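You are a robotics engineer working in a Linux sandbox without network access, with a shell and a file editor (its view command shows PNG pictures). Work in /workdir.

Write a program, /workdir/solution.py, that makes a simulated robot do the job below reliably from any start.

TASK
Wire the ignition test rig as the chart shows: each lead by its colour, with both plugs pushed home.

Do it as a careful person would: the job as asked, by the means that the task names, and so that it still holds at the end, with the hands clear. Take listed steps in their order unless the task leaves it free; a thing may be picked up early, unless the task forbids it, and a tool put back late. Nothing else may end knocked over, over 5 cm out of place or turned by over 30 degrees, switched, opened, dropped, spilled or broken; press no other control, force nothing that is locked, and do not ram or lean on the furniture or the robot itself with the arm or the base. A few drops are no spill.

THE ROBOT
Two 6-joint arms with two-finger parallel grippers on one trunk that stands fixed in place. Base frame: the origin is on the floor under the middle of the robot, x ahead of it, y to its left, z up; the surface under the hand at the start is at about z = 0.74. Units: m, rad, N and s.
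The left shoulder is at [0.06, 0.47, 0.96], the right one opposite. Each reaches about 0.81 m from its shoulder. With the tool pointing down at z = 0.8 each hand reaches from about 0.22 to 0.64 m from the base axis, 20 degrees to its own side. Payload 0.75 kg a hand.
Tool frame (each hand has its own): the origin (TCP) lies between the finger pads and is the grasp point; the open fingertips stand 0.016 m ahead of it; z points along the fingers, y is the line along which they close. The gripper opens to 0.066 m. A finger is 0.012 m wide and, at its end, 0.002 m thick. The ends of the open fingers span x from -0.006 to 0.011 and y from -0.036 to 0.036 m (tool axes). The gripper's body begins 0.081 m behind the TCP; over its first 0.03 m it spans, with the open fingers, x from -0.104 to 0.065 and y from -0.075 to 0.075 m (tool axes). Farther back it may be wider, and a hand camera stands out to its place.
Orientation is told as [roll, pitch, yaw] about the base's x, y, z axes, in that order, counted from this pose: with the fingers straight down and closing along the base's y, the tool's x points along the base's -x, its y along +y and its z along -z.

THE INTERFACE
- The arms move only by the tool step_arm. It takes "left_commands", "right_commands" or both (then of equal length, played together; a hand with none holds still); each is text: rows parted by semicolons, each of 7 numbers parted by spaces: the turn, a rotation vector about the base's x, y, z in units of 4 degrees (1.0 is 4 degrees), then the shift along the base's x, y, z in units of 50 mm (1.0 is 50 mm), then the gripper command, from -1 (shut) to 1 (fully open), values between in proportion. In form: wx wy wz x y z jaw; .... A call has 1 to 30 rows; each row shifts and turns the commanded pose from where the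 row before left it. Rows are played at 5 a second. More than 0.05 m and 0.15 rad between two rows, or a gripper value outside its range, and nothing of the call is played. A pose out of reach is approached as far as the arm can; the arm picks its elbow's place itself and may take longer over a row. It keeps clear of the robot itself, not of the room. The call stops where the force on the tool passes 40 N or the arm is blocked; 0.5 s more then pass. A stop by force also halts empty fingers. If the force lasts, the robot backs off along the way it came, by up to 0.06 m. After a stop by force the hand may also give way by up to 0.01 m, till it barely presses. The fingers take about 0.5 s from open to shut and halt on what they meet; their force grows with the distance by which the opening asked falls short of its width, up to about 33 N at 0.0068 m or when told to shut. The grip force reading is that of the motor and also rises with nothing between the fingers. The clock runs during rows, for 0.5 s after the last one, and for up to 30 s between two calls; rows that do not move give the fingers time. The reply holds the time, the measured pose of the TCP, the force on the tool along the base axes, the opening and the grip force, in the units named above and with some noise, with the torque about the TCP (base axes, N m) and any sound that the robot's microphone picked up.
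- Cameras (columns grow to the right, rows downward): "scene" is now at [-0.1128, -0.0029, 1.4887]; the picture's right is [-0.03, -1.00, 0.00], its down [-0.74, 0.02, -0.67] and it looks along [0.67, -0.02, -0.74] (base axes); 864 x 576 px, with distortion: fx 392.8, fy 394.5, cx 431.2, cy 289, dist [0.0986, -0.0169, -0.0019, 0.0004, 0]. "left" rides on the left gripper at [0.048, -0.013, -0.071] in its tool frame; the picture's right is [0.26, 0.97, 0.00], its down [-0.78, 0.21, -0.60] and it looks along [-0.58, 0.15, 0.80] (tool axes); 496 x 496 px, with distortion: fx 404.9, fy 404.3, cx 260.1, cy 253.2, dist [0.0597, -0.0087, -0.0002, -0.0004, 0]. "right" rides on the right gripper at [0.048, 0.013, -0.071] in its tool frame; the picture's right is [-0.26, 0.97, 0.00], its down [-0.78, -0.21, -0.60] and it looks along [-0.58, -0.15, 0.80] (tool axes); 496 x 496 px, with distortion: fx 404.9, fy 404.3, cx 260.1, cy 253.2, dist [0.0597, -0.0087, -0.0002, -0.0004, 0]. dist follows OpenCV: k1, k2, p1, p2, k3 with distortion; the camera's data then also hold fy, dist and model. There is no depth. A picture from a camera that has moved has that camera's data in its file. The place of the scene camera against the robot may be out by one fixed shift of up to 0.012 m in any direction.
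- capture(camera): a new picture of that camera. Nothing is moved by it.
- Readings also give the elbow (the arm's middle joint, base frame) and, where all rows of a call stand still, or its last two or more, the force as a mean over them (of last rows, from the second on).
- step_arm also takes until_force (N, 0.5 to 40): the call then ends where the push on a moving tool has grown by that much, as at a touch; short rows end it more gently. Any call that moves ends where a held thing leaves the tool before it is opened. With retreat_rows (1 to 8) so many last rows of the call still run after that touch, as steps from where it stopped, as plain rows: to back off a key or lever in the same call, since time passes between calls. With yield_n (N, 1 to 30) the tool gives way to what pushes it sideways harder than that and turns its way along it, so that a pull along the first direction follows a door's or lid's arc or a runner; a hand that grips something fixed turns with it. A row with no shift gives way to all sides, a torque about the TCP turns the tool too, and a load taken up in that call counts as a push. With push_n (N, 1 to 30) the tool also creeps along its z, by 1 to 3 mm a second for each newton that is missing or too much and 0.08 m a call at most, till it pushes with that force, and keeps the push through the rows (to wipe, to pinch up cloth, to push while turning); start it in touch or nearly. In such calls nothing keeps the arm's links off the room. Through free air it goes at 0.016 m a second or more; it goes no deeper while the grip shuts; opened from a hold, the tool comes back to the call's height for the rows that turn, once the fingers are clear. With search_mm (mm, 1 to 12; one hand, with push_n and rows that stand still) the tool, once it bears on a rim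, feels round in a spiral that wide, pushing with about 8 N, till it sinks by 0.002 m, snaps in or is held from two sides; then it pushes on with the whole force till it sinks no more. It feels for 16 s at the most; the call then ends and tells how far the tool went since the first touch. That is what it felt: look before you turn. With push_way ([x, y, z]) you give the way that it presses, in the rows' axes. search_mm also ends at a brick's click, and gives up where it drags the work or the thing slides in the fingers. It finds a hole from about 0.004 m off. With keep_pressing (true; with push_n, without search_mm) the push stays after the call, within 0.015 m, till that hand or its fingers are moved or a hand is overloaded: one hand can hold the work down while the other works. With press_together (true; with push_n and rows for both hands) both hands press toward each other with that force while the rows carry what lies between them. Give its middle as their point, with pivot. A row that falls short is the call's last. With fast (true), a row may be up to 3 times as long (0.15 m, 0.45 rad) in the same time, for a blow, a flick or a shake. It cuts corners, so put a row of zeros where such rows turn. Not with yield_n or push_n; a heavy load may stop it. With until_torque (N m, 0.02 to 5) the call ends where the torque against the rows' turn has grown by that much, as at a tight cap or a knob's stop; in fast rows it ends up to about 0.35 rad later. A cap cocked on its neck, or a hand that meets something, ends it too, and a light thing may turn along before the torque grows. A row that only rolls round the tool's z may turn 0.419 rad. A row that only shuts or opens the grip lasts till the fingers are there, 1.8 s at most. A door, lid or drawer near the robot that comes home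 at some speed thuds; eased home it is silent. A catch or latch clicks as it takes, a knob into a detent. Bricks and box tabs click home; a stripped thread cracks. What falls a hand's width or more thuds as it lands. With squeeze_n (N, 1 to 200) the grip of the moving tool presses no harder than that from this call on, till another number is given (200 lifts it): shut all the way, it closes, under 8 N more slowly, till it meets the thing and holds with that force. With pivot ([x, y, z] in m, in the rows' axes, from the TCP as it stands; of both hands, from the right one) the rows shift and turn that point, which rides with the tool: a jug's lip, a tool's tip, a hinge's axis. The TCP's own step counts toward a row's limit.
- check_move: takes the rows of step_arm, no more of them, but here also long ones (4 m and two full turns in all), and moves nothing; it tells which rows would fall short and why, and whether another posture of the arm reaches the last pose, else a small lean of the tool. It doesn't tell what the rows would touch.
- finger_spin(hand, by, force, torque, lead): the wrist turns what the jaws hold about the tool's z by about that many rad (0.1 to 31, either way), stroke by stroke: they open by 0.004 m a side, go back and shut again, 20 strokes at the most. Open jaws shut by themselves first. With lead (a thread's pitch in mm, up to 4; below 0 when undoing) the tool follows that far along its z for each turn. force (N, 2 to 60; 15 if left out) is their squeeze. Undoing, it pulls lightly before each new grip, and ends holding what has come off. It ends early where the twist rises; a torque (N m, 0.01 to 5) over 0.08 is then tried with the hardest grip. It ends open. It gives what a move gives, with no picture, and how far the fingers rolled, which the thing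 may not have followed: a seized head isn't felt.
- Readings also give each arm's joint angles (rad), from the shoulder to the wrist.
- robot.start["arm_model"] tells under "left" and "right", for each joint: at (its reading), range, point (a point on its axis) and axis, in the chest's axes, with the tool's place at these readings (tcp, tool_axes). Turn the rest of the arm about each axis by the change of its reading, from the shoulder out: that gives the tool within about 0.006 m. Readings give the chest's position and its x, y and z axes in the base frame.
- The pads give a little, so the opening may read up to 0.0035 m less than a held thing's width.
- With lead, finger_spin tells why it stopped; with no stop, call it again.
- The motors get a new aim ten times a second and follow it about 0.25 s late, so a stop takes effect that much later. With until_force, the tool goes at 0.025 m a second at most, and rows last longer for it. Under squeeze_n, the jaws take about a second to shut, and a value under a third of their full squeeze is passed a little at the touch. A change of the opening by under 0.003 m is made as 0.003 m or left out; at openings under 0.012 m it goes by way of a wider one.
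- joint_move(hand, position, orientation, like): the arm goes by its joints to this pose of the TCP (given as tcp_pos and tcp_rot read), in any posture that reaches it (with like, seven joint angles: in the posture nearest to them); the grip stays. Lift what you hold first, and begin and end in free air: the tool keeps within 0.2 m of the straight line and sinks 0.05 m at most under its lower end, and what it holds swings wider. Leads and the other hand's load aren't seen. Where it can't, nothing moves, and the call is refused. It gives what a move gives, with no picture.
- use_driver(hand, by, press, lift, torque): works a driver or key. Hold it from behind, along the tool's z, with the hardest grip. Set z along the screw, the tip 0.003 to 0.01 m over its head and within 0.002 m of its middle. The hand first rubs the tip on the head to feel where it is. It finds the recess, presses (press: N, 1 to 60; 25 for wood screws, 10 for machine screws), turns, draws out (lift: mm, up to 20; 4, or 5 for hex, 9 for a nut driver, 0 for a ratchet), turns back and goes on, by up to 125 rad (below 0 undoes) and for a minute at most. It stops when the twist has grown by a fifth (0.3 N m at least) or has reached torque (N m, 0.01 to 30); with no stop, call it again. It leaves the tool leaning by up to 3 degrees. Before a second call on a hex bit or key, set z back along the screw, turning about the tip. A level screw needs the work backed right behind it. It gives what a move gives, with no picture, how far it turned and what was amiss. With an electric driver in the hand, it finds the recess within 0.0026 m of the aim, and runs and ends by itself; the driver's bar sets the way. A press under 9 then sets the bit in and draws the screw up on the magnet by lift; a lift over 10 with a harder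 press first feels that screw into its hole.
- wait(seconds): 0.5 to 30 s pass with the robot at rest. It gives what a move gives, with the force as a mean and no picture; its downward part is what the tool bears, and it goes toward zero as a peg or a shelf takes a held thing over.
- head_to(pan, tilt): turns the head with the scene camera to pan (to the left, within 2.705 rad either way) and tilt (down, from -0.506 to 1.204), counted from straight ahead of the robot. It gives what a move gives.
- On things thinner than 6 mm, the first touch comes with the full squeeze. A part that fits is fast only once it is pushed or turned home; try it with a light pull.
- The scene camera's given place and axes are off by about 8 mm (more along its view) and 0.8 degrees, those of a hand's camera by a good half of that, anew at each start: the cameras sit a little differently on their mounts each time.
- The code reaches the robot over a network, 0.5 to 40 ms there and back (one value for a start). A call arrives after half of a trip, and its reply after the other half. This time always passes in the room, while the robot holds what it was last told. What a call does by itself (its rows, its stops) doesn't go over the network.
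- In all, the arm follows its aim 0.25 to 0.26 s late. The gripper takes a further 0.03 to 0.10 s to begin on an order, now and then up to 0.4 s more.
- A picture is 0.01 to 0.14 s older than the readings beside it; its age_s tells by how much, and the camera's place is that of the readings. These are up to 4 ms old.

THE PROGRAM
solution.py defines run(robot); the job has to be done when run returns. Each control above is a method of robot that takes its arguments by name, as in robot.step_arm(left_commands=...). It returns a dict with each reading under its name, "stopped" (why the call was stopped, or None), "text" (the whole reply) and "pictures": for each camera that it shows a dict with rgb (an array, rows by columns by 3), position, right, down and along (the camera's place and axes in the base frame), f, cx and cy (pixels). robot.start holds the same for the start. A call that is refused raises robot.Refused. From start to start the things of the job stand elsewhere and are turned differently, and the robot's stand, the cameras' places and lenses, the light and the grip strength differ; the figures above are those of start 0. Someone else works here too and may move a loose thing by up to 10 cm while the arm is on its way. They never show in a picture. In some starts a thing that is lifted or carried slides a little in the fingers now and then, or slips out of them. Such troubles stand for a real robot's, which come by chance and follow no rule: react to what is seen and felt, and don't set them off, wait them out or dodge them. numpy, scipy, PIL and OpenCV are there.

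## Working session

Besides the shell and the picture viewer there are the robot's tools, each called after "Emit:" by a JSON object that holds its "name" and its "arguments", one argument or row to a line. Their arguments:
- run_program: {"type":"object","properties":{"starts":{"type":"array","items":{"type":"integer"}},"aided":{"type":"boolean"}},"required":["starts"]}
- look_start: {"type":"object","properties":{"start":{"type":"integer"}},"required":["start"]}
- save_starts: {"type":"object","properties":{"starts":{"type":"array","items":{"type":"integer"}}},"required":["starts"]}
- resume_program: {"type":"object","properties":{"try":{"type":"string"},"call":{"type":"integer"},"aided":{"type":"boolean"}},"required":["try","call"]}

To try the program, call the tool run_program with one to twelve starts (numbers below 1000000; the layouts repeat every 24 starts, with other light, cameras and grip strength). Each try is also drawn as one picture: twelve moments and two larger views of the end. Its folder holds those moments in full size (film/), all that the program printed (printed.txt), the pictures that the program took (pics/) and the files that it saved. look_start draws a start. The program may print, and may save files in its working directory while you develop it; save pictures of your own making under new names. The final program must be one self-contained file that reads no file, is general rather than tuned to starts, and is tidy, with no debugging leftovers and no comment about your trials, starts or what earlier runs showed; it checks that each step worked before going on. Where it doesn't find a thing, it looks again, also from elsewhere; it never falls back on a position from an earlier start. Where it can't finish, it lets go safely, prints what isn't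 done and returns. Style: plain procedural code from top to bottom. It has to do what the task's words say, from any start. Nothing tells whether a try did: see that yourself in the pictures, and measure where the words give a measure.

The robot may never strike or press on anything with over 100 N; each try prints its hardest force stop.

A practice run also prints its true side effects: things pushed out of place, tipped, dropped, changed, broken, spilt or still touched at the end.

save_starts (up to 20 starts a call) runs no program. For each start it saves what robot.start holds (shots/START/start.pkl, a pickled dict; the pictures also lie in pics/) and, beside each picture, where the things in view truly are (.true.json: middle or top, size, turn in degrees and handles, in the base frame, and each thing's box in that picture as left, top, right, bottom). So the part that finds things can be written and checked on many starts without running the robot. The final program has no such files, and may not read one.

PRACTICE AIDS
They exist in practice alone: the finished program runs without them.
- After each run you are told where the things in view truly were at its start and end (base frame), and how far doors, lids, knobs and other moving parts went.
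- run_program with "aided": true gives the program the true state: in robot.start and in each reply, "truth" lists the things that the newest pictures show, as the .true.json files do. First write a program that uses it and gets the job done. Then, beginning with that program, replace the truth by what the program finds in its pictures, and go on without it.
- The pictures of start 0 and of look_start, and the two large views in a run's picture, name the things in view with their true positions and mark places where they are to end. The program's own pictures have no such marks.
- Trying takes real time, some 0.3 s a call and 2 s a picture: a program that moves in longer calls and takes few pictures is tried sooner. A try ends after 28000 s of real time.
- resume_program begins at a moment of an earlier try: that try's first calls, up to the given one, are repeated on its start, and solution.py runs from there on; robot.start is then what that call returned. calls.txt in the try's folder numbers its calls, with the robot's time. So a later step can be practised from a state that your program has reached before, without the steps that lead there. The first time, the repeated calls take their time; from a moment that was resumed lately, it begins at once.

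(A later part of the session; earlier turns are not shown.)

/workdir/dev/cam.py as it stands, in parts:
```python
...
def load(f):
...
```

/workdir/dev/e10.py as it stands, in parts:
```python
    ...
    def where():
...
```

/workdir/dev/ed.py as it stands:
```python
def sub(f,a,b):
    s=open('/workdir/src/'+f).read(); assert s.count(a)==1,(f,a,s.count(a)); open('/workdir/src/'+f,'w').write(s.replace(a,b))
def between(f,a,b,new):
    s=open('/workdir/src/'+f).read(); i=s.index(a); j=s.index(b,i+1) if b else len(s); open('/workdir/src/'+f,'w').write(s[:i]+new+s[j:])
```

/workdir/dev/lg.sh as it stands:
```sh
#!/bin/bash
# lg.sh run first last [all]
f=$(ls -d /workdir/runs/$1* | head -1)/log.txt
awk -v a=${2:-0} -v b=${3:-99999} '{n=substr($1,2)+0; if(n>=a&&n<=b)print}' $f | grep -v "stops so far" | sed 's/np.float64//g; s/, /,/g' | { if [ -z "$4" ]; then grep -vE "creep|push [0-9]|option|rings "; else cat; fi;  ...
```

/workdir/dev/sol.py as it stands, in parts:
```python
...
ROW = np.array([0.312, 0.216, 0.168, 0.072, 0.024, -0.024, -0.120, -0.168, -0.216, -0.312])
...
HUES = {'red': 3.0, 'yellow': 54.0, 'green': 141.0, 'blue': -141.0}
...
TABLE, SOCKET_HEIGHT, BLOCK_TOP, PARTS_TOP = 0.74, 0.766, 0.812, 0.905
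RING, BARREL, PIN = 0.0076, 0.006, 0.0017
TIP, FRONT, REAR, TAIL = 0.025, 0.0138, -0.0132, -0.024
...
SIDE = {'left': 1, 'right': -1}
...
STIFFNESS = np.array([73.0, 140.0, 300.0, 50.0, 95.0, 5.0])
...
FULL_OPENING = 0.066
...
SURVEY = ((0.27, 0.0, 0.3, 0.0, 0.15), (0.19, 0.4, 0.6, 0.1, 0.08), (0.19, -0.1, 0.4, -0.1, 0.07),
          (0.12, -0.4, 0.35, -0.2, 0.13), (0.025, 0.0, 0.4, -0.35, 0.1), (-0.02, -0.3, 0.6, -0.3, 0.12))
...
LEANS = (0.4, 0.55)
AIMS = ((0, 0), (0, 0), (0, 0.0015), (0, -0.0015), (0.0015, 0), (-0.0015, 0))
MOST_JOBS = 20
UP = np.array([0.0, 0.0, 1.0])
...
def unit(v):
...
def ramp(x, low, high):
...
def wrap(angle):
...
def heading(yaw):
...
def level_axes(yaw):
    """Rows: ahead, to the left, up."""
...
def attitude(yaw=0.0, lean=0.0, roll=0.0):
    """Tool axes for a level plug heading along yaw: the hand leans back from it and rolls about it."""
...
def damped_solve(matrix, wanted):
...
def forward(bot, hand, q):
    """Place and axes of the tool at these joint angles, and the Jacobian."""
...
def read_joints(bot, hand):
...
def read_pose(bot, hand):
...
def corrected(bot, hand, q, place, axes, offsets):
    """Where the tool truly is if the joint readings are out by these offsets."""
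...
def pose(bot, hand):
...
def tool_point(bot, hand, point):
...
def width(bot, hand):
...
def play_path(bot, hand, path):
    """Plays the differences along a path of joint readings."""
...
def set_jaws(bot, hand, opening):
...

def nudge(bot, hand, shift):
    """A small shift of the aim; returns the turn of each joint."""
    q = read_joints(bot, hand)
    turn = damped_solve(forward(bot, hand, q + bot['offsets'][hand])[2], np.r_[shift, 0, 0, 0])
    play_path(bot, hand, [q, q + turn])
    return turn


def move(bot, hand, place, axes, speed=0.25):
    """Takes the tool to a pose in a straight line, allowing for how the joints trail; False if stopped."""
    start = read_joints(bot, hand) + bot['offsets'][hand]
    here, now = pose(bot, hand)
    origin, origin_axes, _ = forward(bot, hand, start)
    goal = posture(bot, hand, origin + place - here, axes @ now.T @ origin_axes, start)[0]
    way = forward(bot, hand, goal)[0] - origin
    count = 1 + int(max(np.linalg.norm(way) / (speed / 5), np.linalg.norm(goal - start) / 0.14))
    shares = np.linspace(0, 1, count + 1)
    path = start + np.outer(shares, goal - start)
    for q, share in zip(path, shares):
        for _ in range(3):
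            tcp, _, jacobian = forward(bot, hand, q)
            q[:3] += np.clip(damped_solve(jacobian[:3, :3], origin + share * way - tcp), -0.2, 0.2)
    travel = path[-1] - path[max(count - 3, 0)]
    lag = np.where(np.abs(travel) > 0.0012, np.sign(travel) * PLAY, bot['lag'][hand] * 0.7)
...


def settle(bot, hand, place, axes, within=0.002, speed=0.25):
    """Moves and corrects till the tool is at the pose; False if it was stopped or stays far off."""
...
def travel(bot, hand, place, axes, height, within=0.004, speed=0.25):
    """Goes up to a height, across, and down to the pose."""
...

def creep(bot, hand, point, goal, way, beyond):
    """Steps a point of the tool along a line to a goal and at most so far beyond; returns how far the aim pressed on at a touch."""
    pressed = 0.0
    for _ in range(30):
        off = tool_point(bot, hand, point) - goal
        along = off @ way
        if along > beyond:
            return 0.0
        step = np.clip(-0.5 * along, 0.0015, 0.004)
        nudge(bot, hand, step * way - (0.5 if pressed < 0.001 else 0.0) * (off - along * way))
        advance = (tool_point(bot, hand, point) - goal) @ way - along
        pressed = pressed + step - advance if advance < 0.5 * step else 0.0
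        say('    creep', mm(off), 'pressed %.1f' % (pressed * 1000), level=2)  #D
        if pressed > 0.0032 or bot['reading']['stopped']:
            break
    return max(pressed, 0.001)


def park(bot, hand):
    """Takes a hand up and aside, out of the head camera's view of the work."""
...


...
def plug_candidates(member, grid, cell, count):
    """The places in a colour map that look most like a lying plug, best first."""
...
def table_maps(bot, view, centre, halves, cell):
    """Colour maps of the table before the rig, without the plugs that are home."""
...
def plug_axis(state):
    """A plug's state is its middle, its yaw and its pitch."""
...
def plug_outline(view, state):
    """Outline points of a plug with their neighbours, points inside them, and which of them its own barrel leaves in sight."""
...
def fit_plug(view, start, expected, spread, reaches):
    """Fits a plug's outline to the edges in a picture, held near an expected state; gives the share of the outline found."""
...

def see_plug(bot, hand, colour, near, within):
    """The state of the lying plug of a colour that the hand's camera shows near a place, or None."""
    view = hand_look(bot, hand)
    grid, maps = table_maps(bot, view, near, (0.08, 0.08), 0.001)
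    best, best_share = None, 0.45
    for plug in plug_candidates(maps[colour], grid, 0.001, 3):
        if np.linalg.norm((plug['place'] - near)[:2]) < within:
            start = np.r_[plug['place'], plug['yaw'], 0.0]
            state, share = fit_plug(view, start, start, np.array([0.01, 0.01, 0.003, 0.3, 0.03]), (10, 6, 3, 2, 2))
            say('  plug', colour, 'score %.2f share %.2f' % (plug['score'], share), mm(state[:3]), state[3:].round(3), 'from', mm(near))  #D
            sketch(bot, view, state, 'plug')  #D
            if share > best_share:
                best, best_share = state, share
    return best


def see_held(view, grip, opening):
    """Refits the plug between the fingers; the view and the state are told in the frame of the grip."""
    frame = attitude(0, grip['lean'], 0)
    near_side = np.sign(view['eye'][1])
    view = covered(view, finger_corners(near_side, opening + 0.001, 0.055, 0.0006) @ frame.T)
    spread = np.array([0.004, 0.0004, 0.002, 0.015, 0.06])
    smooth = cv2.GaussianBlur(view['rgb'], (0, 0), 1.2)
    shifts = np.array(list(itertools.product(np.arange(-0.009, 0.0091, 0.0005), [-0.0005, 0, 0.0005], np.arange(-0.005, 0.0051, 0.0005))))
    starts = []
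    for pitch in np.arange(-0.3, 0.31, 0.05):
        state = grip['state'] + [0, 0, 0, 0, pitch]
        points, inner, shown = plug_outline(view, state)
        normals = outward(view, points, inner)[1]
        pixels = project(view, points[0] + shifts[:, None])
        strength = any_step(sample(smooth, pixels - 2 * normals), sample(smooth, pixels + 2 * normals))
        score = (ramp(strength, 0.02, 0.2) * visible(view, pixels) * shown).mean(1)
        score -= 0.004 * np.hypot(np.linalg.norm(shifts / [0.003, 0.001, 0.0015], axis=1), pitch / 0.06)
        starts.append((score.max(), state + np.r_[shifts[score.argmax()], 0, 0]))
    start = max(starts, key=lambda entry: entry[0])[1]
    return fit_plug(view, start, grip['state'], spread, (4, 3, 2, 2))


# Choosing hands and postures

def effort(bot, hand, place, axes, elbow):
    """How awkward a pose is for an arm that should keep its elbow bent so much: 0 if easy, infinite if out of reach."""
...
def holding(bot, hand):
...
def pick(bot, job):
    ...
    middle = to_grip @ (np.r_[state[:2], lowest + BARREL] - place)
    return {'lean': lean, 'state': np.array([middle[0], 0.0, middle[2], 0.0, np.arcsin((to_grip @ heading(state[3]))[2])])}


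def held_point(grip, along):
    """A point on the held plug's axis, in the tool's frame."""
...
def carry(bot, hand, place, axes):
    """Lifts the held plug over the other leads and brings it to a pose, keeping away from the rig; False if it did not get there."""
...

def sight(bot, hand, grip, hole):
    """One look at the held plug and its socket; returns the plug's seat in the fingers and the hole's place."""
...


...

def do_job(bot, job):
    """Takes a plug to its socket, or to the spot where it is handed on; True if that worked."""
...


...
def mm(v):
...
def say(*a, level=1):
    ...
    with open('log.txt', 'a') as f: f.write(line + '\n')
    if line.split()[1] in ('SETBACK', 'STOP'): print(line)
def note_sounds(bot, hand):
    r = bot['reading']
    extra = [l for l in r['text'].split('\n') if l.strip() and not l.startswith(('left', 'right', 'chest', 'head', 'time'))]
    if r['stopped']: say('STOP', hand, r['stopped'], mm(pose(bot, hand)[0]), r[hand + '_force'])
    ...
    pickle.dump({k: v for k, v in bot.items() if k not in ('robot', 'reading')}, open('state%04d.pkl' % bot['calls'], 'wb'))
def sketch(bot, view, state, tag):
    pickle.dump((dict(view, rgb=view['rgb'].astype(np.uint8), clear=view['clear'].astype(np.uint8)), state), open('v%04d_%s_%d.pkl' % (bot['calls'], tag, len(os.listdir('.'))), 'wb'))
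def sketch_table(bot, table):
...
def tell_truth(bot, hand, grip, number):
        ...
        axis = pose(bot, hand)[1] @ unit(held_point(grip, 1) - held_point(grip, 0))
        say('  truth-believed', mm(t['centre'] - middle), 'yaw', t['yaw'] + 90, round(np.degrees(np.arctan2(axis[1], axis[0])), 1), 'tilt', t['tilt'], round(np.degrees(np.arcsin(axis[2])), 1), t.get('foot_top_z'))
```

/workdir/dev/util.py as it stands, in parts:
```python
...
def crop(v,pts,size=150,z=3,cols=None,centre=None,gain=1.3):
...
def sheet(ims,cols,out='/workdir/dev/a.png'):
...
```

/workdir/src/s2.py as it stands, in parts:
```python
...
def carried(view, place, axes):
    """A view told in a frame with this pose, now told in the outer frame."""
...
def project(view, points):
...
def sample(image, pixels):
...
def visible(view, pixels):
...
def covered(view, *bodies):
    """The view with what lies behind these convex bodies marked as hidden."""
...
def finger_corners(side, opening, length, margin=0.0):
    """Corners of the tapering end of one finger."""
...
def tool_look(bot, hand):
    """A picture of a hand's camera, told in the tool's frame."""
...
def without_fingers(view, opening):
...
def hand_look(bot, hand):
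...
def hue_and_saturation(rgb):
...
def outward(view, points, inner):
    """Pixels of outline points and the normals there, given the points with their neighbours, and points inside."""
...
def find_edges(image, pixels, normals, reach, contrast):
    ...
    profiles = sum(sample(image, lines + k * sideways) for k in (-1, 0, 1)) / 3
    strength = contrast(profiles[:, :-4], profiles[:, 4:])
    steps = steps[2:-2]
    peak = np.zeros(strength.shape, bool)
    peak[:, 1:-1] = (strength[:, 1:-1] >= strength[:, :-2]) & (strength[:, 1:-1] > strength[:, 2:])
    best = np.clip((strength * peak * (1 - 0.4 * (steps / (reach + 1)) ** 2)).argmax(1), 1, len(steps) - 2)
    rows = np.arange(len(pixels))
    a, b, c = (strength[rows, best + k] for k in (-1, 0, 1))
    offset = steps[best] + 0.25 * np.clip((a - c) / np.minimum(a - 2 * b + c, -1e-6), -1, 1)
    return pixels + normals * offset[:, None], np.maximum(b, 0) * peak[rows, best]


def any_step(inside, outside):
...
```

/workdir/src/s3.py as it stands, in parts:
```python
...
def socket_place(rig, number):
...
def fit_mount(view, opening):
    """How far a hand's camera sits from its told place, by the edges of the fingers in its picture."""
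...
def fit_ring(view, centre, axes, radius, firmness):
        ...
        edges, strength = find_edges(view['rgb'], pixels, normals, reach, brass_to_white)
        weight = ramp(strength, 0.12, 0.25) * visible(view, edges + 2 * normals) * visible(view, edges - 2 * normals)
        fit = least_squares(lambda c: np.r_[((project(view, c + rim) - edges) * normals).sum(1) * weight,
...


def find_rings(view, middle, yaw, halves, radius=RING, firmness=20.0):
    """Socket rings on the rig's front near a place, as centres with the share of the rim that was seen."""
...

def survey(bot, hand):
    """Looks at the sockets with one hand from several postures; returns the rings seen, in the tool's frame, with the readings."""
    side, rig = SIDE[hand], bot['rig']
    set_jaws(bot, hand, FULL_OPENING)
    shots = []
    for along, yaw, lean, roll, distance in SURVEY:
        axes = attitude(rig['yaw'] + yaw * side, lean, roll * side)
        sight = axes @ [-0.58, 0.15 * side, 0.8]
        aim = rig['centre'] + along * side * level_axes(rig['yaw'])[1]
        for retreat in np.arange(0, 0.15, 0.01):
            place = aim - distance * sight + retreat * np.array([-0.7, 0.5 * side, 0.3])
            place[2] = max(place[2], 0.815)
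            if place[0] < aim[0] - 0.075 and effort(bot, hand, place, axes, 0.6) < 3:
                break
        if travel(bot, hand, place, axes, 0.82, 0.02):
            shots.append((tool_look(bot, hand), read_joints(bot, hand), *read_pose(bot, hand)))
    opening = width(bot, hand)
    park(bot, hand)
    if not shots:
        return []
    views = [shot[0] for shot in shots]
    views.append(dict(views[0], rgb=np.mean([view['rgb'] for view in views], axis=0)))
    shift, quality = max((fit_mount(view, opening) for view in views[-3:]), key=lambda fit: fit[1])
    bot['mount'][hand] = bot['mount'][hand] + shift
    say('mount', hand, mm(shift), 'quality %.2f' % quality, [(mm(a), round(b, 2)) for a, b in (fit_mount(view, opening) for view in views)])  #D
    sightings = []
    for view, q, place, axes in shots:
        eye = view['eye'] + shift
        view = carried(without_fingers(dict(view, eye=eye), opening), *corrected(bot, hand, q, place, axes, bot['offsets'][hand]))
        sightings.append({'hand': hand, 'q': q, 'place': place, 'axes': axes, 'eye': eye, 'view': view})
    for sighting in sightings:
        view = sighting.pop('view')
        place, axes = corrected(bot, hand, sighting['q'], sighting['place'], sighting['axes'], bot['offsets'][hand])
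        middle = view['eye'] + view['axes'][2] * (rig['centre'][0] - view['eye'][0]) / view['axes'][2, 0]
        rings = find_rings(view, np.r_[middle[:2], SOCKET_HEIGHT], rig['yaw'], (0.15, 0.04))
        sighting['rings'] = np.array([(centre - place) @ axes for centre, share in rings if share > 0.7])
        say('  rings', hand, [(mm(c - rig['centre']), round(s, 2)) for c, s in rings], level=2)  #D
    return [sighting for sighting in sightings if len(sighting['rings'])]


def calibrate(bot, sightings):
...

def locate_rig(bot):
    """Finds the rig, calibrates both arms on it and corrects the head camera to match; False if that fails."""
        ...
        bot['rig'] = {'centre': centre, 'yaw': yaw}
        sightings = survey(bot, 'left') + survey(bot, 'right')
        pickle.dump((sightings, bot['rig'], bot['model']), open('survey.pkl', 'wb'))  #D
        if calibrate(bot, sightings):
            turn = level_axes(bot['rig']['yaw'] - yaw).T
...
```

View /workdir/dev/a.png

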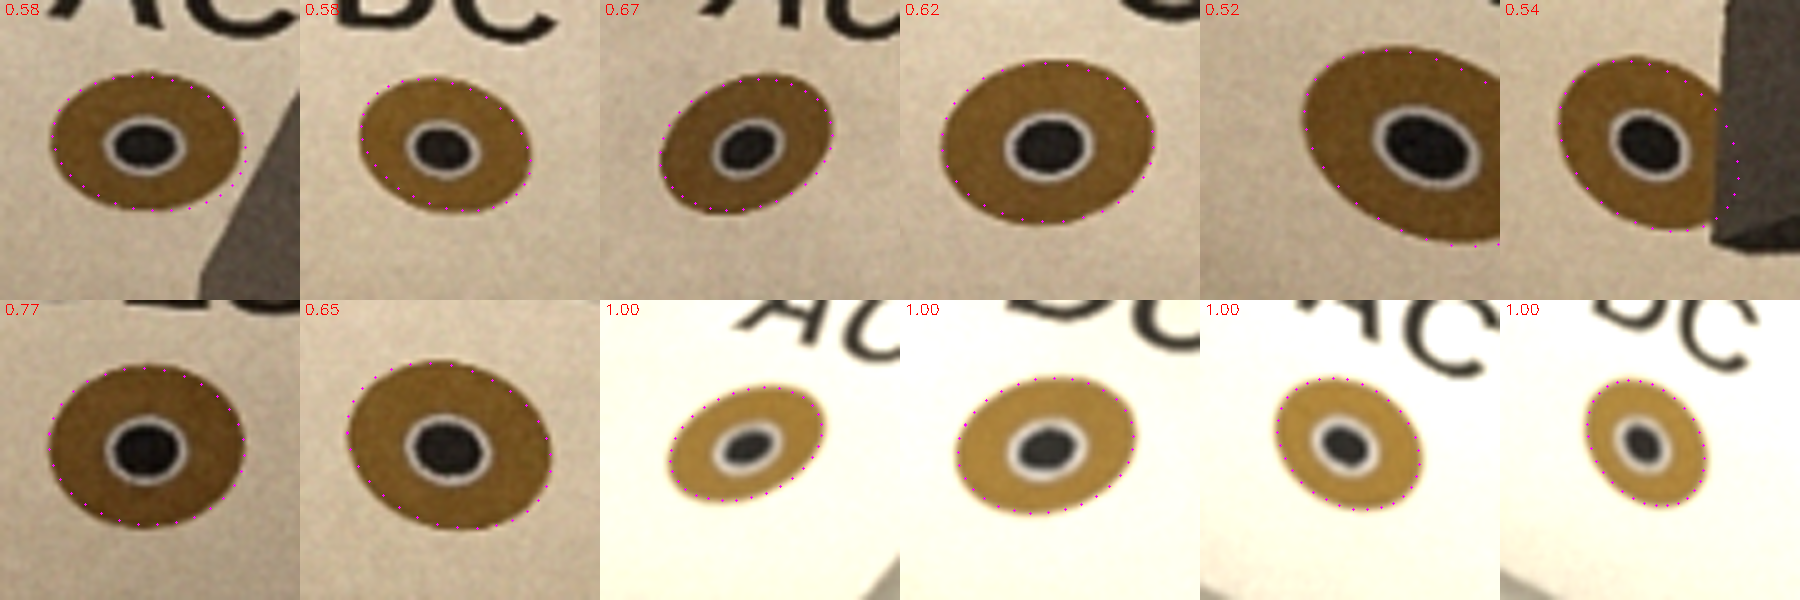

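```bash
cd /workdir/dev; python3 - <<'E'
from ed import *
sub('s2.py','''    strength = contrast(profiles[:, :-4], profiles[:, 4:])
    steps = steps[2:-2]
    peak = np.zeros(strength.shape, bool)
    peak[:, 1:-1] = (strength[:, 1:-1] >= strength[:, :-2]) & (strength[:, 1:-1] > strength[:, 2:])
''','''    strength = contrast(profiles[:, :-4], profiles[:, 4:])
    slope = np.linalg.norm(profiles[:, 4:] - profiles[:, :-4], axis=-1)
    steps = steps[2:-2]
    peak = np.zeros(strength.shape, bool)
    peak[:, 1:-1] = (slope[:, 1:-1] >= slope[:, :-2]) & (slope[:, 1:-1] > slope[:, 2:])
''')
sub('s2.py',"(strength[rows, best + k] for k in (-1, 0, 1))","(slope[rows, best + k] for k in (-1, 0, 1))")
sub('s2.py',"np.maximum(b, 0) * peak[rows, best]","np.maximum(strength[rows, best], 0) * peak[rows, best]")
sub('s3.py',"ramp(strength, 0.12, 0.25)","ramp(strength, 0.08, 0.18)")
between('s3.py','def survey(','def locate_rig','''def survey(bot, hand):
    """Takes pictures of the sockets with one hand from several postures, and finds its camera's place by the fingers in them."""
    side, rig = SIDE[hand], bot['rig']
    set_jaws(bot, hand, FULL_OPENING)
    shots = []
    for along, yaw, lean, roll, distance in SURVEY:
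        axes = attitude(rig['yaw'] + yaw * side, lean, roll * side)
        aim = rig['centre'] + along * side * level_axes(rig['yaw'])[1]
        for retreat in np.arange(0, 0.15, 0.01):
            place = aim - distance * axes @ [-0.58, 0.15 * side, 0.8] + retreat * np.array([-0.7, 0.5 * side, 0.3])
            place[2] = max(place[2], 0.815)
            if place[0] < aim[0] - 0.075 and effort(bot, hand, place, axes, 0.6) < 3:
                break
        if travel(bot, hand, place, axes, 0.82, 0.02):
            shots.append({'hand': hand, 'view': tool_look(bot, hand), 'reading': (read_joints(bot, hand), *read_pose(bot, hand))})
    opening = width(bot, hand)
    park(bot, hand)
    fits = [fit_mount(shot['view'], opening) for shot in shots]
    shift = np.median([shift for shift, share in fits if share > 0.6] or [np.zeros(3)], axis=0)
    say('mount', hand, mm(shift), [round(share, 2) for _, share in fits], mm(np.std([a for a, _ in fits], axis=0)))  #D
    bot['mount'][hand] = bot['mount'][hand] + shift
    return [dict(shot, view=without_fingers(dict(shot['view'], eye=shot['view']['eye'] + shift), opening)) for shot in shots]


def rings_in_shot(bot, shot, least_share):
    """The rings in a survey picture, as seen from the camera in the tool's axes."""
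    place, axes = corrected(bot, shot['hand'], *shot['reading'], bot['offsets'][shot['hand']])
    view, rig = carried(shot['view'], place, axes), bot['rig']
    middle = view['eye'] + view['axes'][2] * (rig['centre'][0] - view['eye'][0]) / view['axes'][2, 0]
    rings = find_rings(view, np.r_[middle[:2], SOCKET_HEIGHT], rig['yaw'], (0.15, 0.04))
    return [(centre - view['eye']) @ axes for centre, share in rings if share > least_share]


def calibrate(bot, shots, least_share):
    """Solves the rig's place and each arm's joint offsets from the rings in the survey; True if they agree well."""
    rings = [rings_in_shot(bot, shot, least_share) for shot in shots]
    owner = np.array([shot['hand'] for shot, seen in zip(shots, rings) for _ in seen])
    if min(np.sum(owner == hand) for hand in SIDE) < 6:
        return False

    def unpack(x):
        rig = {'centre': bot['rig']['centre'] + np.r_[0.015 * x[:2], 0], 'yaw': bot['rig']['yaw'] + 0.02 * x[2]}
        return rig, dict(zip(SIDE, x[3:15].reshape(2, 6) * [0.025, 0.015, 0.015, 0.06, 0.06, 0.06])), dict(zip(SIDE, 1 + 0.03 * x[15:]))

    def misses(x, slide=0.0):
        """For each ring seen and each socket: the miss across the line of sight (mm) and along it (per cent)."""
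        rig, offsets, scales = unpack(x)
        sockets = np.array([socket_place(rig, number) for number in range(len(ROW))]) + [0, slide, 0]
        rows = []
        for shot, seen in zip(shots, rings):
            place, axes = corrected(bot, shot['hand'], *shot['reading'], offsets[shot['hand']])
            wanted = (sockets - place) @ axes - shot['view']['eye']
            for ring in seen:
                distance = np.linalg.norm(ring)
                depth = np.linalg.norm(wanted, axis=1) / (distance * scales[shot['hand']]) - 1
                rows.append(np.c_[(unit(wanted) - unit(ring)) * distance * 1000, depth * 100])
        return np.array(rows)

    # The ring pattern tells which socket is which, once it is slid along the row to its best match for each hand.
    x = np.zeros(17)
    slid = np.array([misses(x, slide) for slide in np.arange(-0.06, 0.061, 0.004)])
    match = np.exp(-0.5 * (np.abs(slid[..., 1]).min(-1) / 10) ** 2)
    table = np.array([slid[match[:, owner == hand].sum(1).argmax(), k] for k, hand in enumerate(owner)])
    for _ in range(3):
        labels = (np.arange(len(owner)), np.linalg.norm(table, axis=-1).argmin(1))
        x = least_squares(lambda x: np.r_[misses(x)[labels].ravel(), x], x, loss='soft_l1', max_nfev=15).x
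        table = misses(x)
    errors = np.linalg.norm(table[labels][:, :3], axis=1)
    rig, offsets, scales = unpack(x)
    say('calibration', mm(rig['centre']), 'yaw %.2f' % np.degrees(rig['yaw']), [np.degrees(o).round(1).tolist() for o in offsets.values()], [round(s, 3) for s in scales.values()], 'rings', [int(np.sum(owner == h)) for h in SIDE], 'errors', np.percentile(errors, [50, 90, 100]).round(1))  #D
    if min(np.mean(errors[owner == hand] < 3) for hand in SIDE) < 0.7:
        return False
    bot.update(rig=rig, offsets=offsets, ring={hand: RING * scales[hand] for hand in SIDE})
    return True


''')
sub('s3.py','''        sightings = survey(bot, 'left') + survey(bot, 'right')
        pickle.dump((sightings, bot['rig'], bot['model']), open('survey.pkl', 'wb'))  #D
        if calibrate(bot, sightings):''','''        shots = survey(bot, 'left') + survey(bot, 'right')
        pickle.dump(([dict(s, view=dict(s['view'], rgb=s['view']['rgb'].astype(np.uint8), clear=s['view']['clear'].astype(np.uint8))) for s in shots], bot['rig'], bot['model']), open('survey.pkl', 'wb'))  #D
        if calibrate(bot, shots, 0.5) and calibrate(bot, shots, 0.75):''')
between('s1.py','def creep(','def park','''def creep(bot, hand, point, goal, way, beyond):
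    """Steps a point of the tool along a line to a goal and at most so far beyond; returns how far the aim pressed on at a touch."""
    pressed, stalls = 0.0, 0
    for _ in range(30):
        off = tool_point(bot, hand, point) - goal
        along = off @ way
        if along > beyond:
            return 0.0
        step = np.clip(-0.45 * along, 0.0012, 0.004)
        free = nudge(bot, hand, step * way - (0.0 if stalls else 0.5) * (off - along * way))
        advance = (tool_point(bot, hand, point) - goal) @ way - along
        pressed, stalls = (pressed + step - advance, stalls + 1) if advance < 0.4 * step else (0.0, 0)
        say('    creep', mm(off), 'pressed %.1f' % (pressed * 1000), level=2)  #D
        if not free or (stalls >= 2 and pressed > 0.0025):
            break
    return max(pressed, 0.001)


''')
between('s1.py','def nudge(','def move','''def nudge(bot, hand, shift):
    """A small shift of the aim; False if it was stopped."""
    q = read_joints(bot, hand)
    return play_path(bot, hand, [q, q + damped_solve(forward(bot, hand, q + bot['offsets'][hand])[2], np.r_[shift, 0, 0, 0])])


''')
between('s4.py','def see_plug(',None,'''def see_plug(bot, hand, colour, near, within):
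    """The state of the lying plug of a colour that the hand's camera shows near a place, or None."""
    view = hand_look(bot, hand)
    grid, maps = table_maps(bot, view, near, (0.08, 0.08), 0.001)
    best, best_share = None, 0.5
    for plug in plug_candidates(maps[colour], grid, 0.001, 3):
        if np.linalg.norm((plug['place'] - near)[:2]) < within:
            for yaw in (plug['yaw'], wrap(plug['yaw'] + np.pi)):
                start = np.r_[plug['place'], yaw, 0.0]
                state, share = fit_plug(view, start, start, np.array([0.01, 0.01, 0.0015, 0.3, 0.03]), (10, 6, 3, 2, 2))
                say('    fit', colour, 'score %.2f share %.2f' % (plug['score'], share), mm(state[:3]), state[3:].round(3), level=2)  #D
                if share > best_share:
                    best, best_share = state, share
    say('  plug', colour, 'share %.2f' % best_share, best is not None and (mm(best[:3] - near), best[3:].round(2).tolist()))  #D
    sketch(bot, view, np.r_[near, 0, 0] if best is None else best, 'plug')  #D
    return best


def likeness(view, colour):
    """How much each pixel of a hand's picture looks like a plug of this colour, with the table taken as grey."""
    rgb = cv2.GaussianBlur(view['rgb'], (0, 0), 1.0)
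    rgb = rgb / (np.median(rgb[:120].reshape(-1, 3), axis=0) + 1)
    hue, saturation = hue_and_saturation(rgb)
    if colour == 'black':
        return (ramp(saturation, 0.45, 0.25) * ramp(rgb.mean(-1), 1.0, 0.75)).astype(np.float32)
    return (ramp(saturation, 0.12, 0.3) * ramp(np.abs((hue - HUES[colour] + 180) % 360 - 180), 36, 18)).astype(np.float32)


def see_held(view, grip, opening):
    """Refits the plug between the fingers; the view and the state are told in the frame of the grip."""
    frame = attitude(0, grip['lean'], 0)
    view = covered(view, finger_corners(np.sign(view['eye'][1]), opening + 0.001, 0.055, 0.0006) @ frame.T)
    smooth, member = cv2.GaussianBlur(view['rgb'], (0, 0), 1.2), likeness(view, grip['colour'])
    shifts = np.array(list(itertools.product(np.arange(-0.009, 0.0091, 0.0005), [-0.0005, 0, 0.0005], np.arange(-0.005, 0.0051, 0.0005))))
    starts = []
    for pitch in np.arange(-0.4, 0.41, 0.04):
        state = grip['state'] + [0, 0, 0, 0, pitch]
        points, inner, _ = plug_outline(view, state)
        along = (points[0] - state[:3]) @ plug_axis(state)
        weight = np.where(along > FRONT + 0.001, 0, np.where(along > FRONT - 0.001, 3, 1))
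        normals = outward(view, points, inner)[1]
        pixels = project(view, points[0] + shifts[:, None])
        edge = ramp(any_step(sample(smooth, pixels - 2 * normals), sample(smooth, pixels + 2 * normals)), 0.02, 0.2)
        inside, outside = sample(member, pixels - 3 * normals), sample(member, pixels + 3 * normals)
        score = ((edge * inside + inside - 0.5 * outside - 0.7) * visible(view, pixels) * weight).mean(1)
        score -= 0.01 * np.hypot(np.linalg.norm(shifts / [0.003, 0.001, 0.0015], axis=1), pitch / 0.06)
        starts.append((score.max(), state + np.r_[shifts[score.argmax()], 0, 0]))
    start = max(starts, key=lambda entry: entry[0])[1]
    return fit_plug(view, start, grip['state'], np.array([0.004, 0.0004, 0.002, 0.015, 0.06]), (4, 3, 2, 2))


''')
sub('s6.py',"return {'lean': lean, 'state'","return {'colour': colour, 'lean': lean, 'state'")
between('s6.py','def sight(','def do_job','''def approach(bot, hand, point, goal, axes, beyond):
    """Lines a point of the tool up before a place on the rig's front and creeps to it; returns what creep does, or None if stopped."""
    ahead = heading(bot['rig']['yaw'])
    if not (settle(bot, hand, goal - 0.024 * ahead - axes @ point, axes, 0.003, 0.1) and holding(bot, hand)):
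        return None
    move(bot, hand, goal - 0.013 * ahead - axes @ point, axes, 0.1)
    return creep(bot, hand, point, goal, ahead, beyond)


def take_aim(bot, hand, grip, hole, axes):
    """Touches the rig's front with the pin above a socket, then looks at both; returns the grip and the hole's place, or None."""
    ahead, frame = heading(bot['rig']['yaw']), attitude(0, grip['lean'], 0)
    tip = held_point(grip, TIP)
    if not approach(bot, hand, tip, hole + 0.009 * UP, axes, 0.012):
        return None
    touch_place, touch_axes = pose(bot, hand)
    say('  touched', mm(touch_place + touch_axes @ tip - hole))  #D
    hole = hole + ((touch_place + touch_axes @ tip - hole) @ ahead) * ahead
    move(bot, hand, touch_place - 0.014 * ahead, axes, 0.1)
    aside = axes @ (np.array([0, 0.35 * (bot['mount'][hand][1] - 0.013 * SIDE[hand]), -0.004]) @ frame)
    if not (settle(bot, hand, hole - 0.014 * ahead + aside - axes @ tip, axes, 0.0025, 0.1) and holding(bot, hand)):
        return None
    view = tool_look(bot, hand)
    grip_view = carried(view, np.zeros(3), frame)
    state, share = see_held(grip_view, grip, width(bot, hand))
    say('  held share %.2f' % share, mm(state[:3]), state[3:].round(3), 'expected', mm(grip['state'][:3]), grip['state'][3:].round(3))  #D
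    sketch(bot, grip_view, state, 'held', (grip, width(bot, hand)))  #D
    if share > 0.4:
        grip = dict(grip, state=state)
    hole = hole + ((touch_place + touch_axes @ held_point(grip, TIP) - hole) @ ahead) * ahead
    outline = plug_outline(grip_view, grip['state'])[0][0] @ frame
    view = carried(covered(without_fingers(view, width(bot, hand)), outline), *pose(bot, hand))
    rings = find_rings(view, hole, bot['rig']['yaw'], (0.006, 0.006), bot['ring'][hand], 5000.0)
    say('  ring', [(mm(c - hole), round(s, 2)) for c, s in rings])  #D
    rings = [(share, centre) for centre, share in rings if share > 0.2 and np.linalg.norm(centre - hole) < 0.01]
    return grip, max(rings, key=lambda ring: ring[0])[1] if rings else hole


def push(bot, hand, tip, hole, pressed):
    """Pushes straight on with a growing force, then eases off; returns whether the plug snapped in, and how deep it went."""
    ahead = heading(bot['rig']['yaw'])
    q = read_joints(bot, hand)
    jacobian = forward(bot, hand, q + bot['offsets'][hand])[2]
    per_metre = damped_solve(jacobian, np.r_[ahead, 0, 0, 0])
    per_newton = jacobian.T @ np.r_[ahead, np.cross(pose(bot, hand)[1] @ tip, ahead)] / STIFFNESS
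    start = depth = (tool_point(bot, hand, tip) - hole) @ ahead
    sent, snapped = pressed * per_metre, False
    for force in (2, 4, 6, 8, 10, 12, 14, 15.5, 17, 18.5, 20, 21.5, 23, 24.5, 26):
        wanted = (depth - start + 0.0005) * per_metre + force * per_newton
        free = play_path(bot, hand, [q + sent, q + wanted])
        sent, was_in = wanted, snapped
        depth = (tool_point(bot, hand, tip) - hole) @ ahead
        snapped = snapped or 'snap' in bot['reading']['text']
        say('    push', force, mm(tool_point(bot, hand, tip) - hole), bot['reading'][hand + '_force'], width(bot, hand), snapped, level=2)  #D
        stuck = force >= 8 and depth < min(0.00025 * force, 0.004) and not snapped
        if not free or was_in or stuck or np.linalg.norm(bot['reading'][hand + '_force']) > 36:
            break
    if free:
        play_path(bot, hand, np.linspace(q + sent, read_joints(bot, hand) - bot['lag'][hand], 4))
        bot['lag'][hand] = np.zeros(6)
    say('  pushed', force, 'depth', mm(depth), 'snapped', snapped)  #D
    return snapped, depth


def insert(bot, hand, grip, number, roll):
    """Brings the held plug to a socket and pushes it home; True once it has snapped in."""
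    yaw = bot['rig']['yaw']
    ahead, left, _ = level_axes(yaw)
    hole = socket_place(bot['rig'], number)
    axes = attitude(yaw, grip['lean'], roll)
    if not carry(bot, hand, hole - 0.04 * ahead + 0.009 * UP - axes @ held_point(grip, TIP), axes):
        return False
    for sideways, upward in AIMS:
        aim = take_aim(bot, hand, grip, hole, axes)
        if aim is None:
            return False
        grip, hole = aim
        tell_truth(bot, hand, grip, number)  #D
        tip = held_point(grip, TIP)
        axes = attitude(yaw, grip['lean'] - np.clip(grip['state'][4], -0.2, 0.05), roll)
        pressed = approach(bot, hand, tip, hole + sideways * left + upward * UP, axes, -0.0003)
        if pressed is None:
            return False
        say('  at hole', mm(tool_point(bot, hand, tip) - hole), 'pressed', mm(pressed), 'q', read_joints(bot, hand).round(2))  #D
        for _ in range(4):
            snapped, depth = push(bot, hand, tip, hole, pressed)
            tell_truth(bot, hand, grip, number)  #D
            if snapped:
                return True
            if depth < 0.004:
                break
            pressed = 0.0
        place, now = pose(bot, hand)
        move(bot, hand, place - (0.015 + max(depth, 0)) * ahead, now, 0.05)
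    return False


''')
sub('s0.py',"AIMS = ((0, 0), (0, 0), (0, 0.0015), (0, -0.0015), (0.0015, 0), (-0.0015, 0))","AIMS = ((0, 0), (0, 0), (0, 0.0015), (0, -0.0015))")
sub('dbg.py',"def sketch(bot, view, state, tag):","def sketch(bot, view, state, tag, extra=None):")
sub('dbg.py',"clear=view['clear'].astype(np.uint8)), state)","clear=view['clear'].astype(np.uint8), extra=extra), state)")
sub('dbg.py',"'head', 'time'))]","'head', 'time', 'stops so far'))]")
sub('dbg.py',"    if line.split()[1] in ('SETBACK', 'STOP'): print(line)\n","")
sub('dbg.py',"say('  truth-believed', mm(t['centre'] - middle)","say('  truth', mm(t['centre']), '-believed', mm(t['centre'] - middle)")
E
python3 build.py; sed -i 's/grep -vE "creep|push \[0-9\]|option|rings "/grep -vE "creep|push [0-9]|option|  fit |heard: snap"/' lg.sh
cat > t22.py <<'E'
import sys,pickle,glob; sys.path.insert(0,'/workdir/dev')
import sol; from sol import *
from util import *
ims=[]
for n,c in ((64,'black'),(77,'black'),(91,'black'),(173,'black'),(187,'black'),(232,'black'),(377,'blue'),(1127,'green')):
    v,s=pickle.load(open(glob.glob(f'/workdir/runs/020*/v{n:04d}_held*')[0],'rb')); v['rgb']=v['rgb'].astype(np.float32); v['clear']=v['clear'].astype(np.float32)
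    s,q=see_held(v,{'colour':c,'lean':0.4,'state':np.array([0.001,0,-0.012,0,0])},0.0103); print(n,mm(s[:3]),s[3:],q)
    P,I,sh=plug_outline(v,s); px=project(v,P[0])
    ims.append(crop(v,px,190,2,cols=sh&visible(v,px),gain=240/np.percentile(v['rgb'],97)))
    if n in (64,1127): ims.append(crop(dict(v,rgb=np.dstack([likeness(v,c)*190]*3)),px,190,2))
sheet(ims,5)
E
python3 t22.py
```

```text
64 [-0.4, 0.1, -9.8] [0.0055 0.0468] 0.7727272727272727
77 [-0.7, 0.0, -9.8] [0.0099 0.0492] 0.8863636363636364
91 [-0.8, 0.0, -9.7] [0.0084 0.0465] 0.7727272727272727
173 [-0.2, 0.1, -10.8] [ 0.0081 -0.0095] 0.8409090909090909
187 [-0.2, 0.2, -11.0] [ 0.0106 -0.014 ] 0.8837209302325582
232 [-0.3, 0.1, -10.5] [0.0155 0.0624] 0.8043478260869565
377 [0.3, 0.4, -9.8] [0.0006 0.3077] 0.78
1127 [1.0, -0.3, -10.0] [0.0009 0.034 ] 0.8857142857142857
```

View /workdir/dev/a.png

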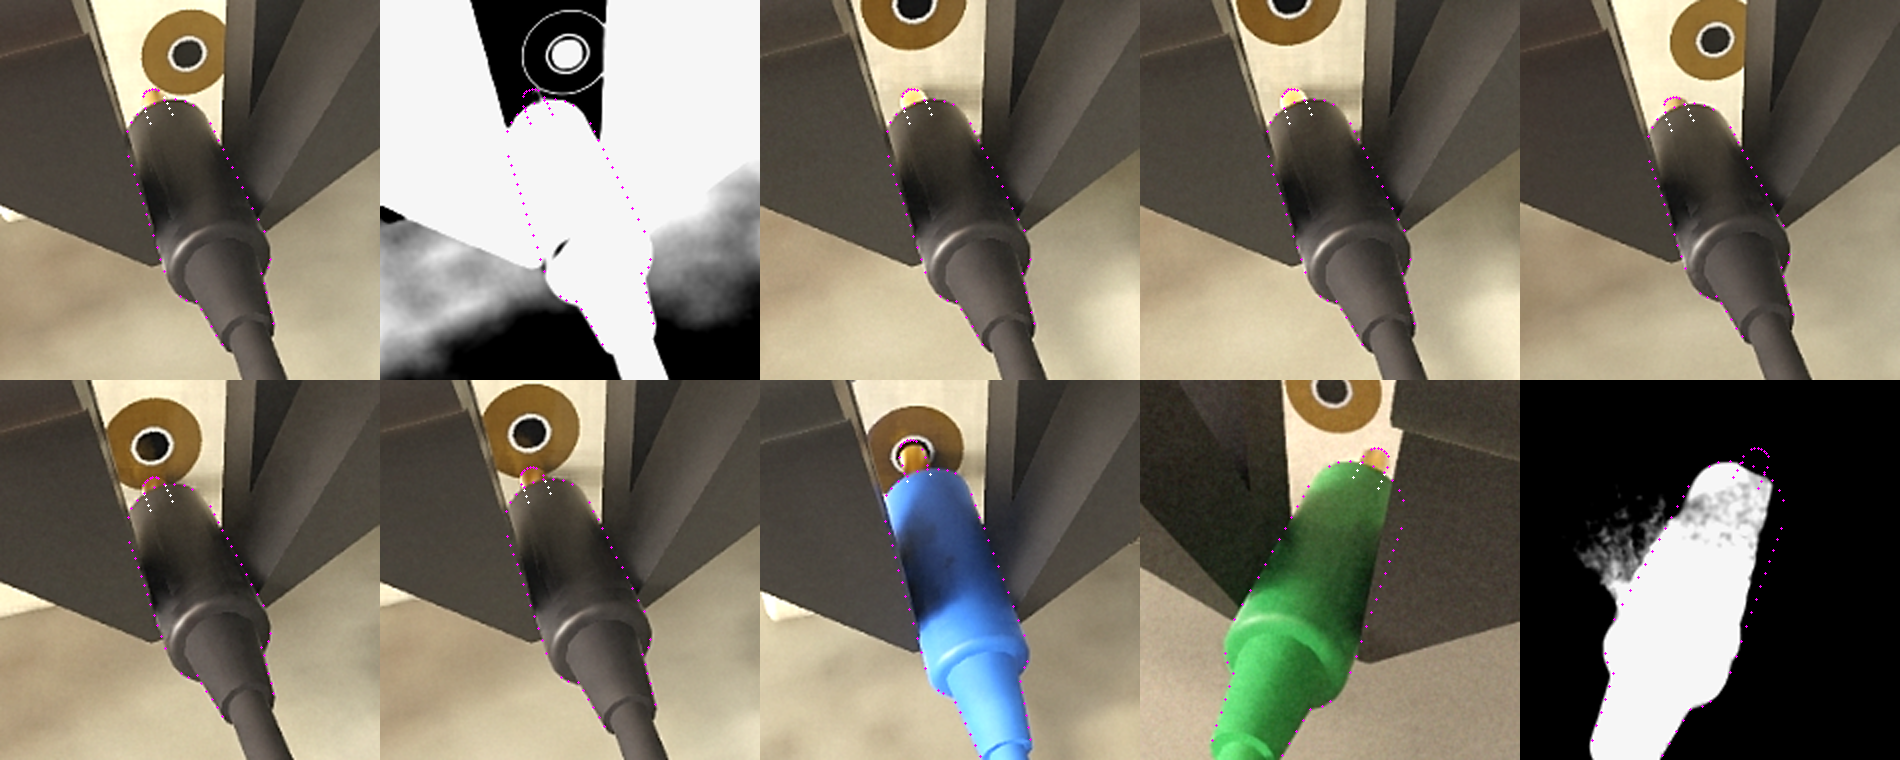

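Emit:
{"name": "run_program", "arguments": {
  "starts": [0,9],
  "aided": true
}}

```text
start 0: the program ran to its end; ended at 675 s after 700 calls; force stops 1, the hardest at 40 N; side effects: none; picture: runs/021_start0/film.png
truly, at the start (base frame, m): green test lead middle [0.317, 0.142, 0.743]; green bullet plug middle [0.39, 0.201, 0.746], turned -74.0 degrees; green bullet plug middle [0.409, 0.133, 0.746], turned -74.0 degrees; yellow test lead middle [0.284, 0.265, 0.743]; yellow bullet plug middle [0.36, 0.32, 0.746], turned -76.0 degrees; yellow bullet plug middle [0.376, 0.252, 0.746], turned -76.0 degrees; red test lead middle [0.319, -0.268, 0.743]; red bullet plug middle [0.4, -0.205, 0.746], turned -72.0 degrees; red bullet plug middle [0.422, -0.272, 0.746], turned -72.0 degrees; blue test lead middle [0.35, 0.032, 0.743]; blue bullet plug middle [0.424, 0.089, 0.746], turned -74.0 degrees; blue bullet plug middle [0.443, 0.021, 0.746], turned -74.0 degrees; black test lead middle [0.299, -0.087, 0.743]; black bullet plug middle [0.382, -0.046, 0.746], turned -86.0 degrees; black bullet plug middle [0.387, -0.116, 0.746], turned -86.0 degrees
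truly, at the end (base frame, m): green test lead middle [0.317, 0.142, 0.743]; green bullet plug middle [0.39, 0.2, 0.746], turned -73.0 degrees; green bullet plug middle [0.409, 0.133, 0.746], turned -74.0 degrees; yellow test lead middle [0.379, 0.126, 0.752]; yellow bullet plug middle [0.371, 0.255, 0.747], turned -14.0 degrees; yellow bullet plug middle [0.497, 0.078, 0.766], turned -90.0 degrees; red test lead middle [0.413, -0.067, 0.752]; red bullet plug middle [0.497, 0.03, 0.766], turned -90.0 degrees; red bullet plug middle [0.497, -0.16, 0.766], turned -90.0 degrees; blue test lead middle [0.412, -0.065, 0.757]; blue bullet plug middle [0.497, -0.018, 0.766], turned -89.0 degrees; blue bullet plug middle [0.497, -0.112, 0.766], turned -90.0 degrees; black test lead middle [0.392, -0.243, 0.751]; black bullet plug middle [0.412, -0.115, 0.748], turned -25.0 degrees; black bullet plug middle [0.497, -0.305, 0.766], turned -91.0 degrees
Not done: green lead to headlamp in; green lead to regulator DC; yellow lead to regulator AC; black lead to ignition box coil

start 9: the program ran to its end; ended at 1199 s after 1390 calls; force stops 6, the hardest at 41 N; side effects: none; picture: runs/021_start9/film.png
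truly, at the start (base frame, m): green test lead middle [0.403, 0.233, 0.744]; green bullet plug middle [0.491, 0.267, 0.746], turned -89.0 degrees; green bullet plug middle [0.488, 0.201, 0.746], turned -89.0 degrees; yellow test lead middle [0.424, 0.264, 0.743]; yellow bullet plug middle [0.504, 0.307, 0.746], turned -86.0 degrees; yellow bullet plug middle [0.516, 0.235, 0.746], turned -90.0 degrees; red test lead middle [0.305, -0.25, 0.743]; red bullet plug middle [0.39, -0.192, 0.746], turned -76.0 degrees; red bullet plug middle [0.407, -0.26, 0.746], turned -76.0 degrees; blue test lead middle [0.377, 0.101, 0.743]; blue bullet plug middle [0.467, 0.125, 0.746], turned -97.0 degrees; blue bullet plug middle [0.459, 0.056, 0.746], turned -97.0 degrees; black test lead middle [0.326, -0.014, 0.743]; black bullet plug middle [0.419, -0.002, 0.746], turned -105.0 degrees; black bullet plug middle [0.401, -0.07, 0.746], turned -105.0 degrees
truly, at the end (base frame, m): green test lead middle [0.467, 0.298, 0.767]; green bullet plug middle [0.546, 0.37, 0.766], turned -90.0 degrees; green bullet plug middle [0.543, 0.274, 0.765], turned -90.0 degrees; yellow test lead middle [0.462, 0.175, 0.754]; yellow bullet plug middle [0.547, 0.226, 0.766], turned -90.0 degrees; yellow bullet plug middle [0.547, 0.128, 0.766], turned -90.0 degrees; red test lead middle [0.462, -0.014, 0.753]; red bullet plug middle [0.547, 0.08, 0.766], turned -89.0 degrees; red bullet plug middle [0.547, -0.11, 0.766], turned -90.0 degrees; blue test lead middle [0.462, -0.016, 0.757]; blue bullet plug middle [0.547, 0.032, 0.766], turned -90.0 degrees; blue bullet plug middle [0.547, -0.062, 0.766], turned -90.0 degrees; black test lead middle [0.425, -0.205, 0.75]; black bullet plug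 middle [0.4, -0.075, 0.746], turned -2.0 degrees; black bullet plug middle [0.547, -0.254, 0.766], turned -91.0 degrees
Not done: black lead to ignition box coil
```

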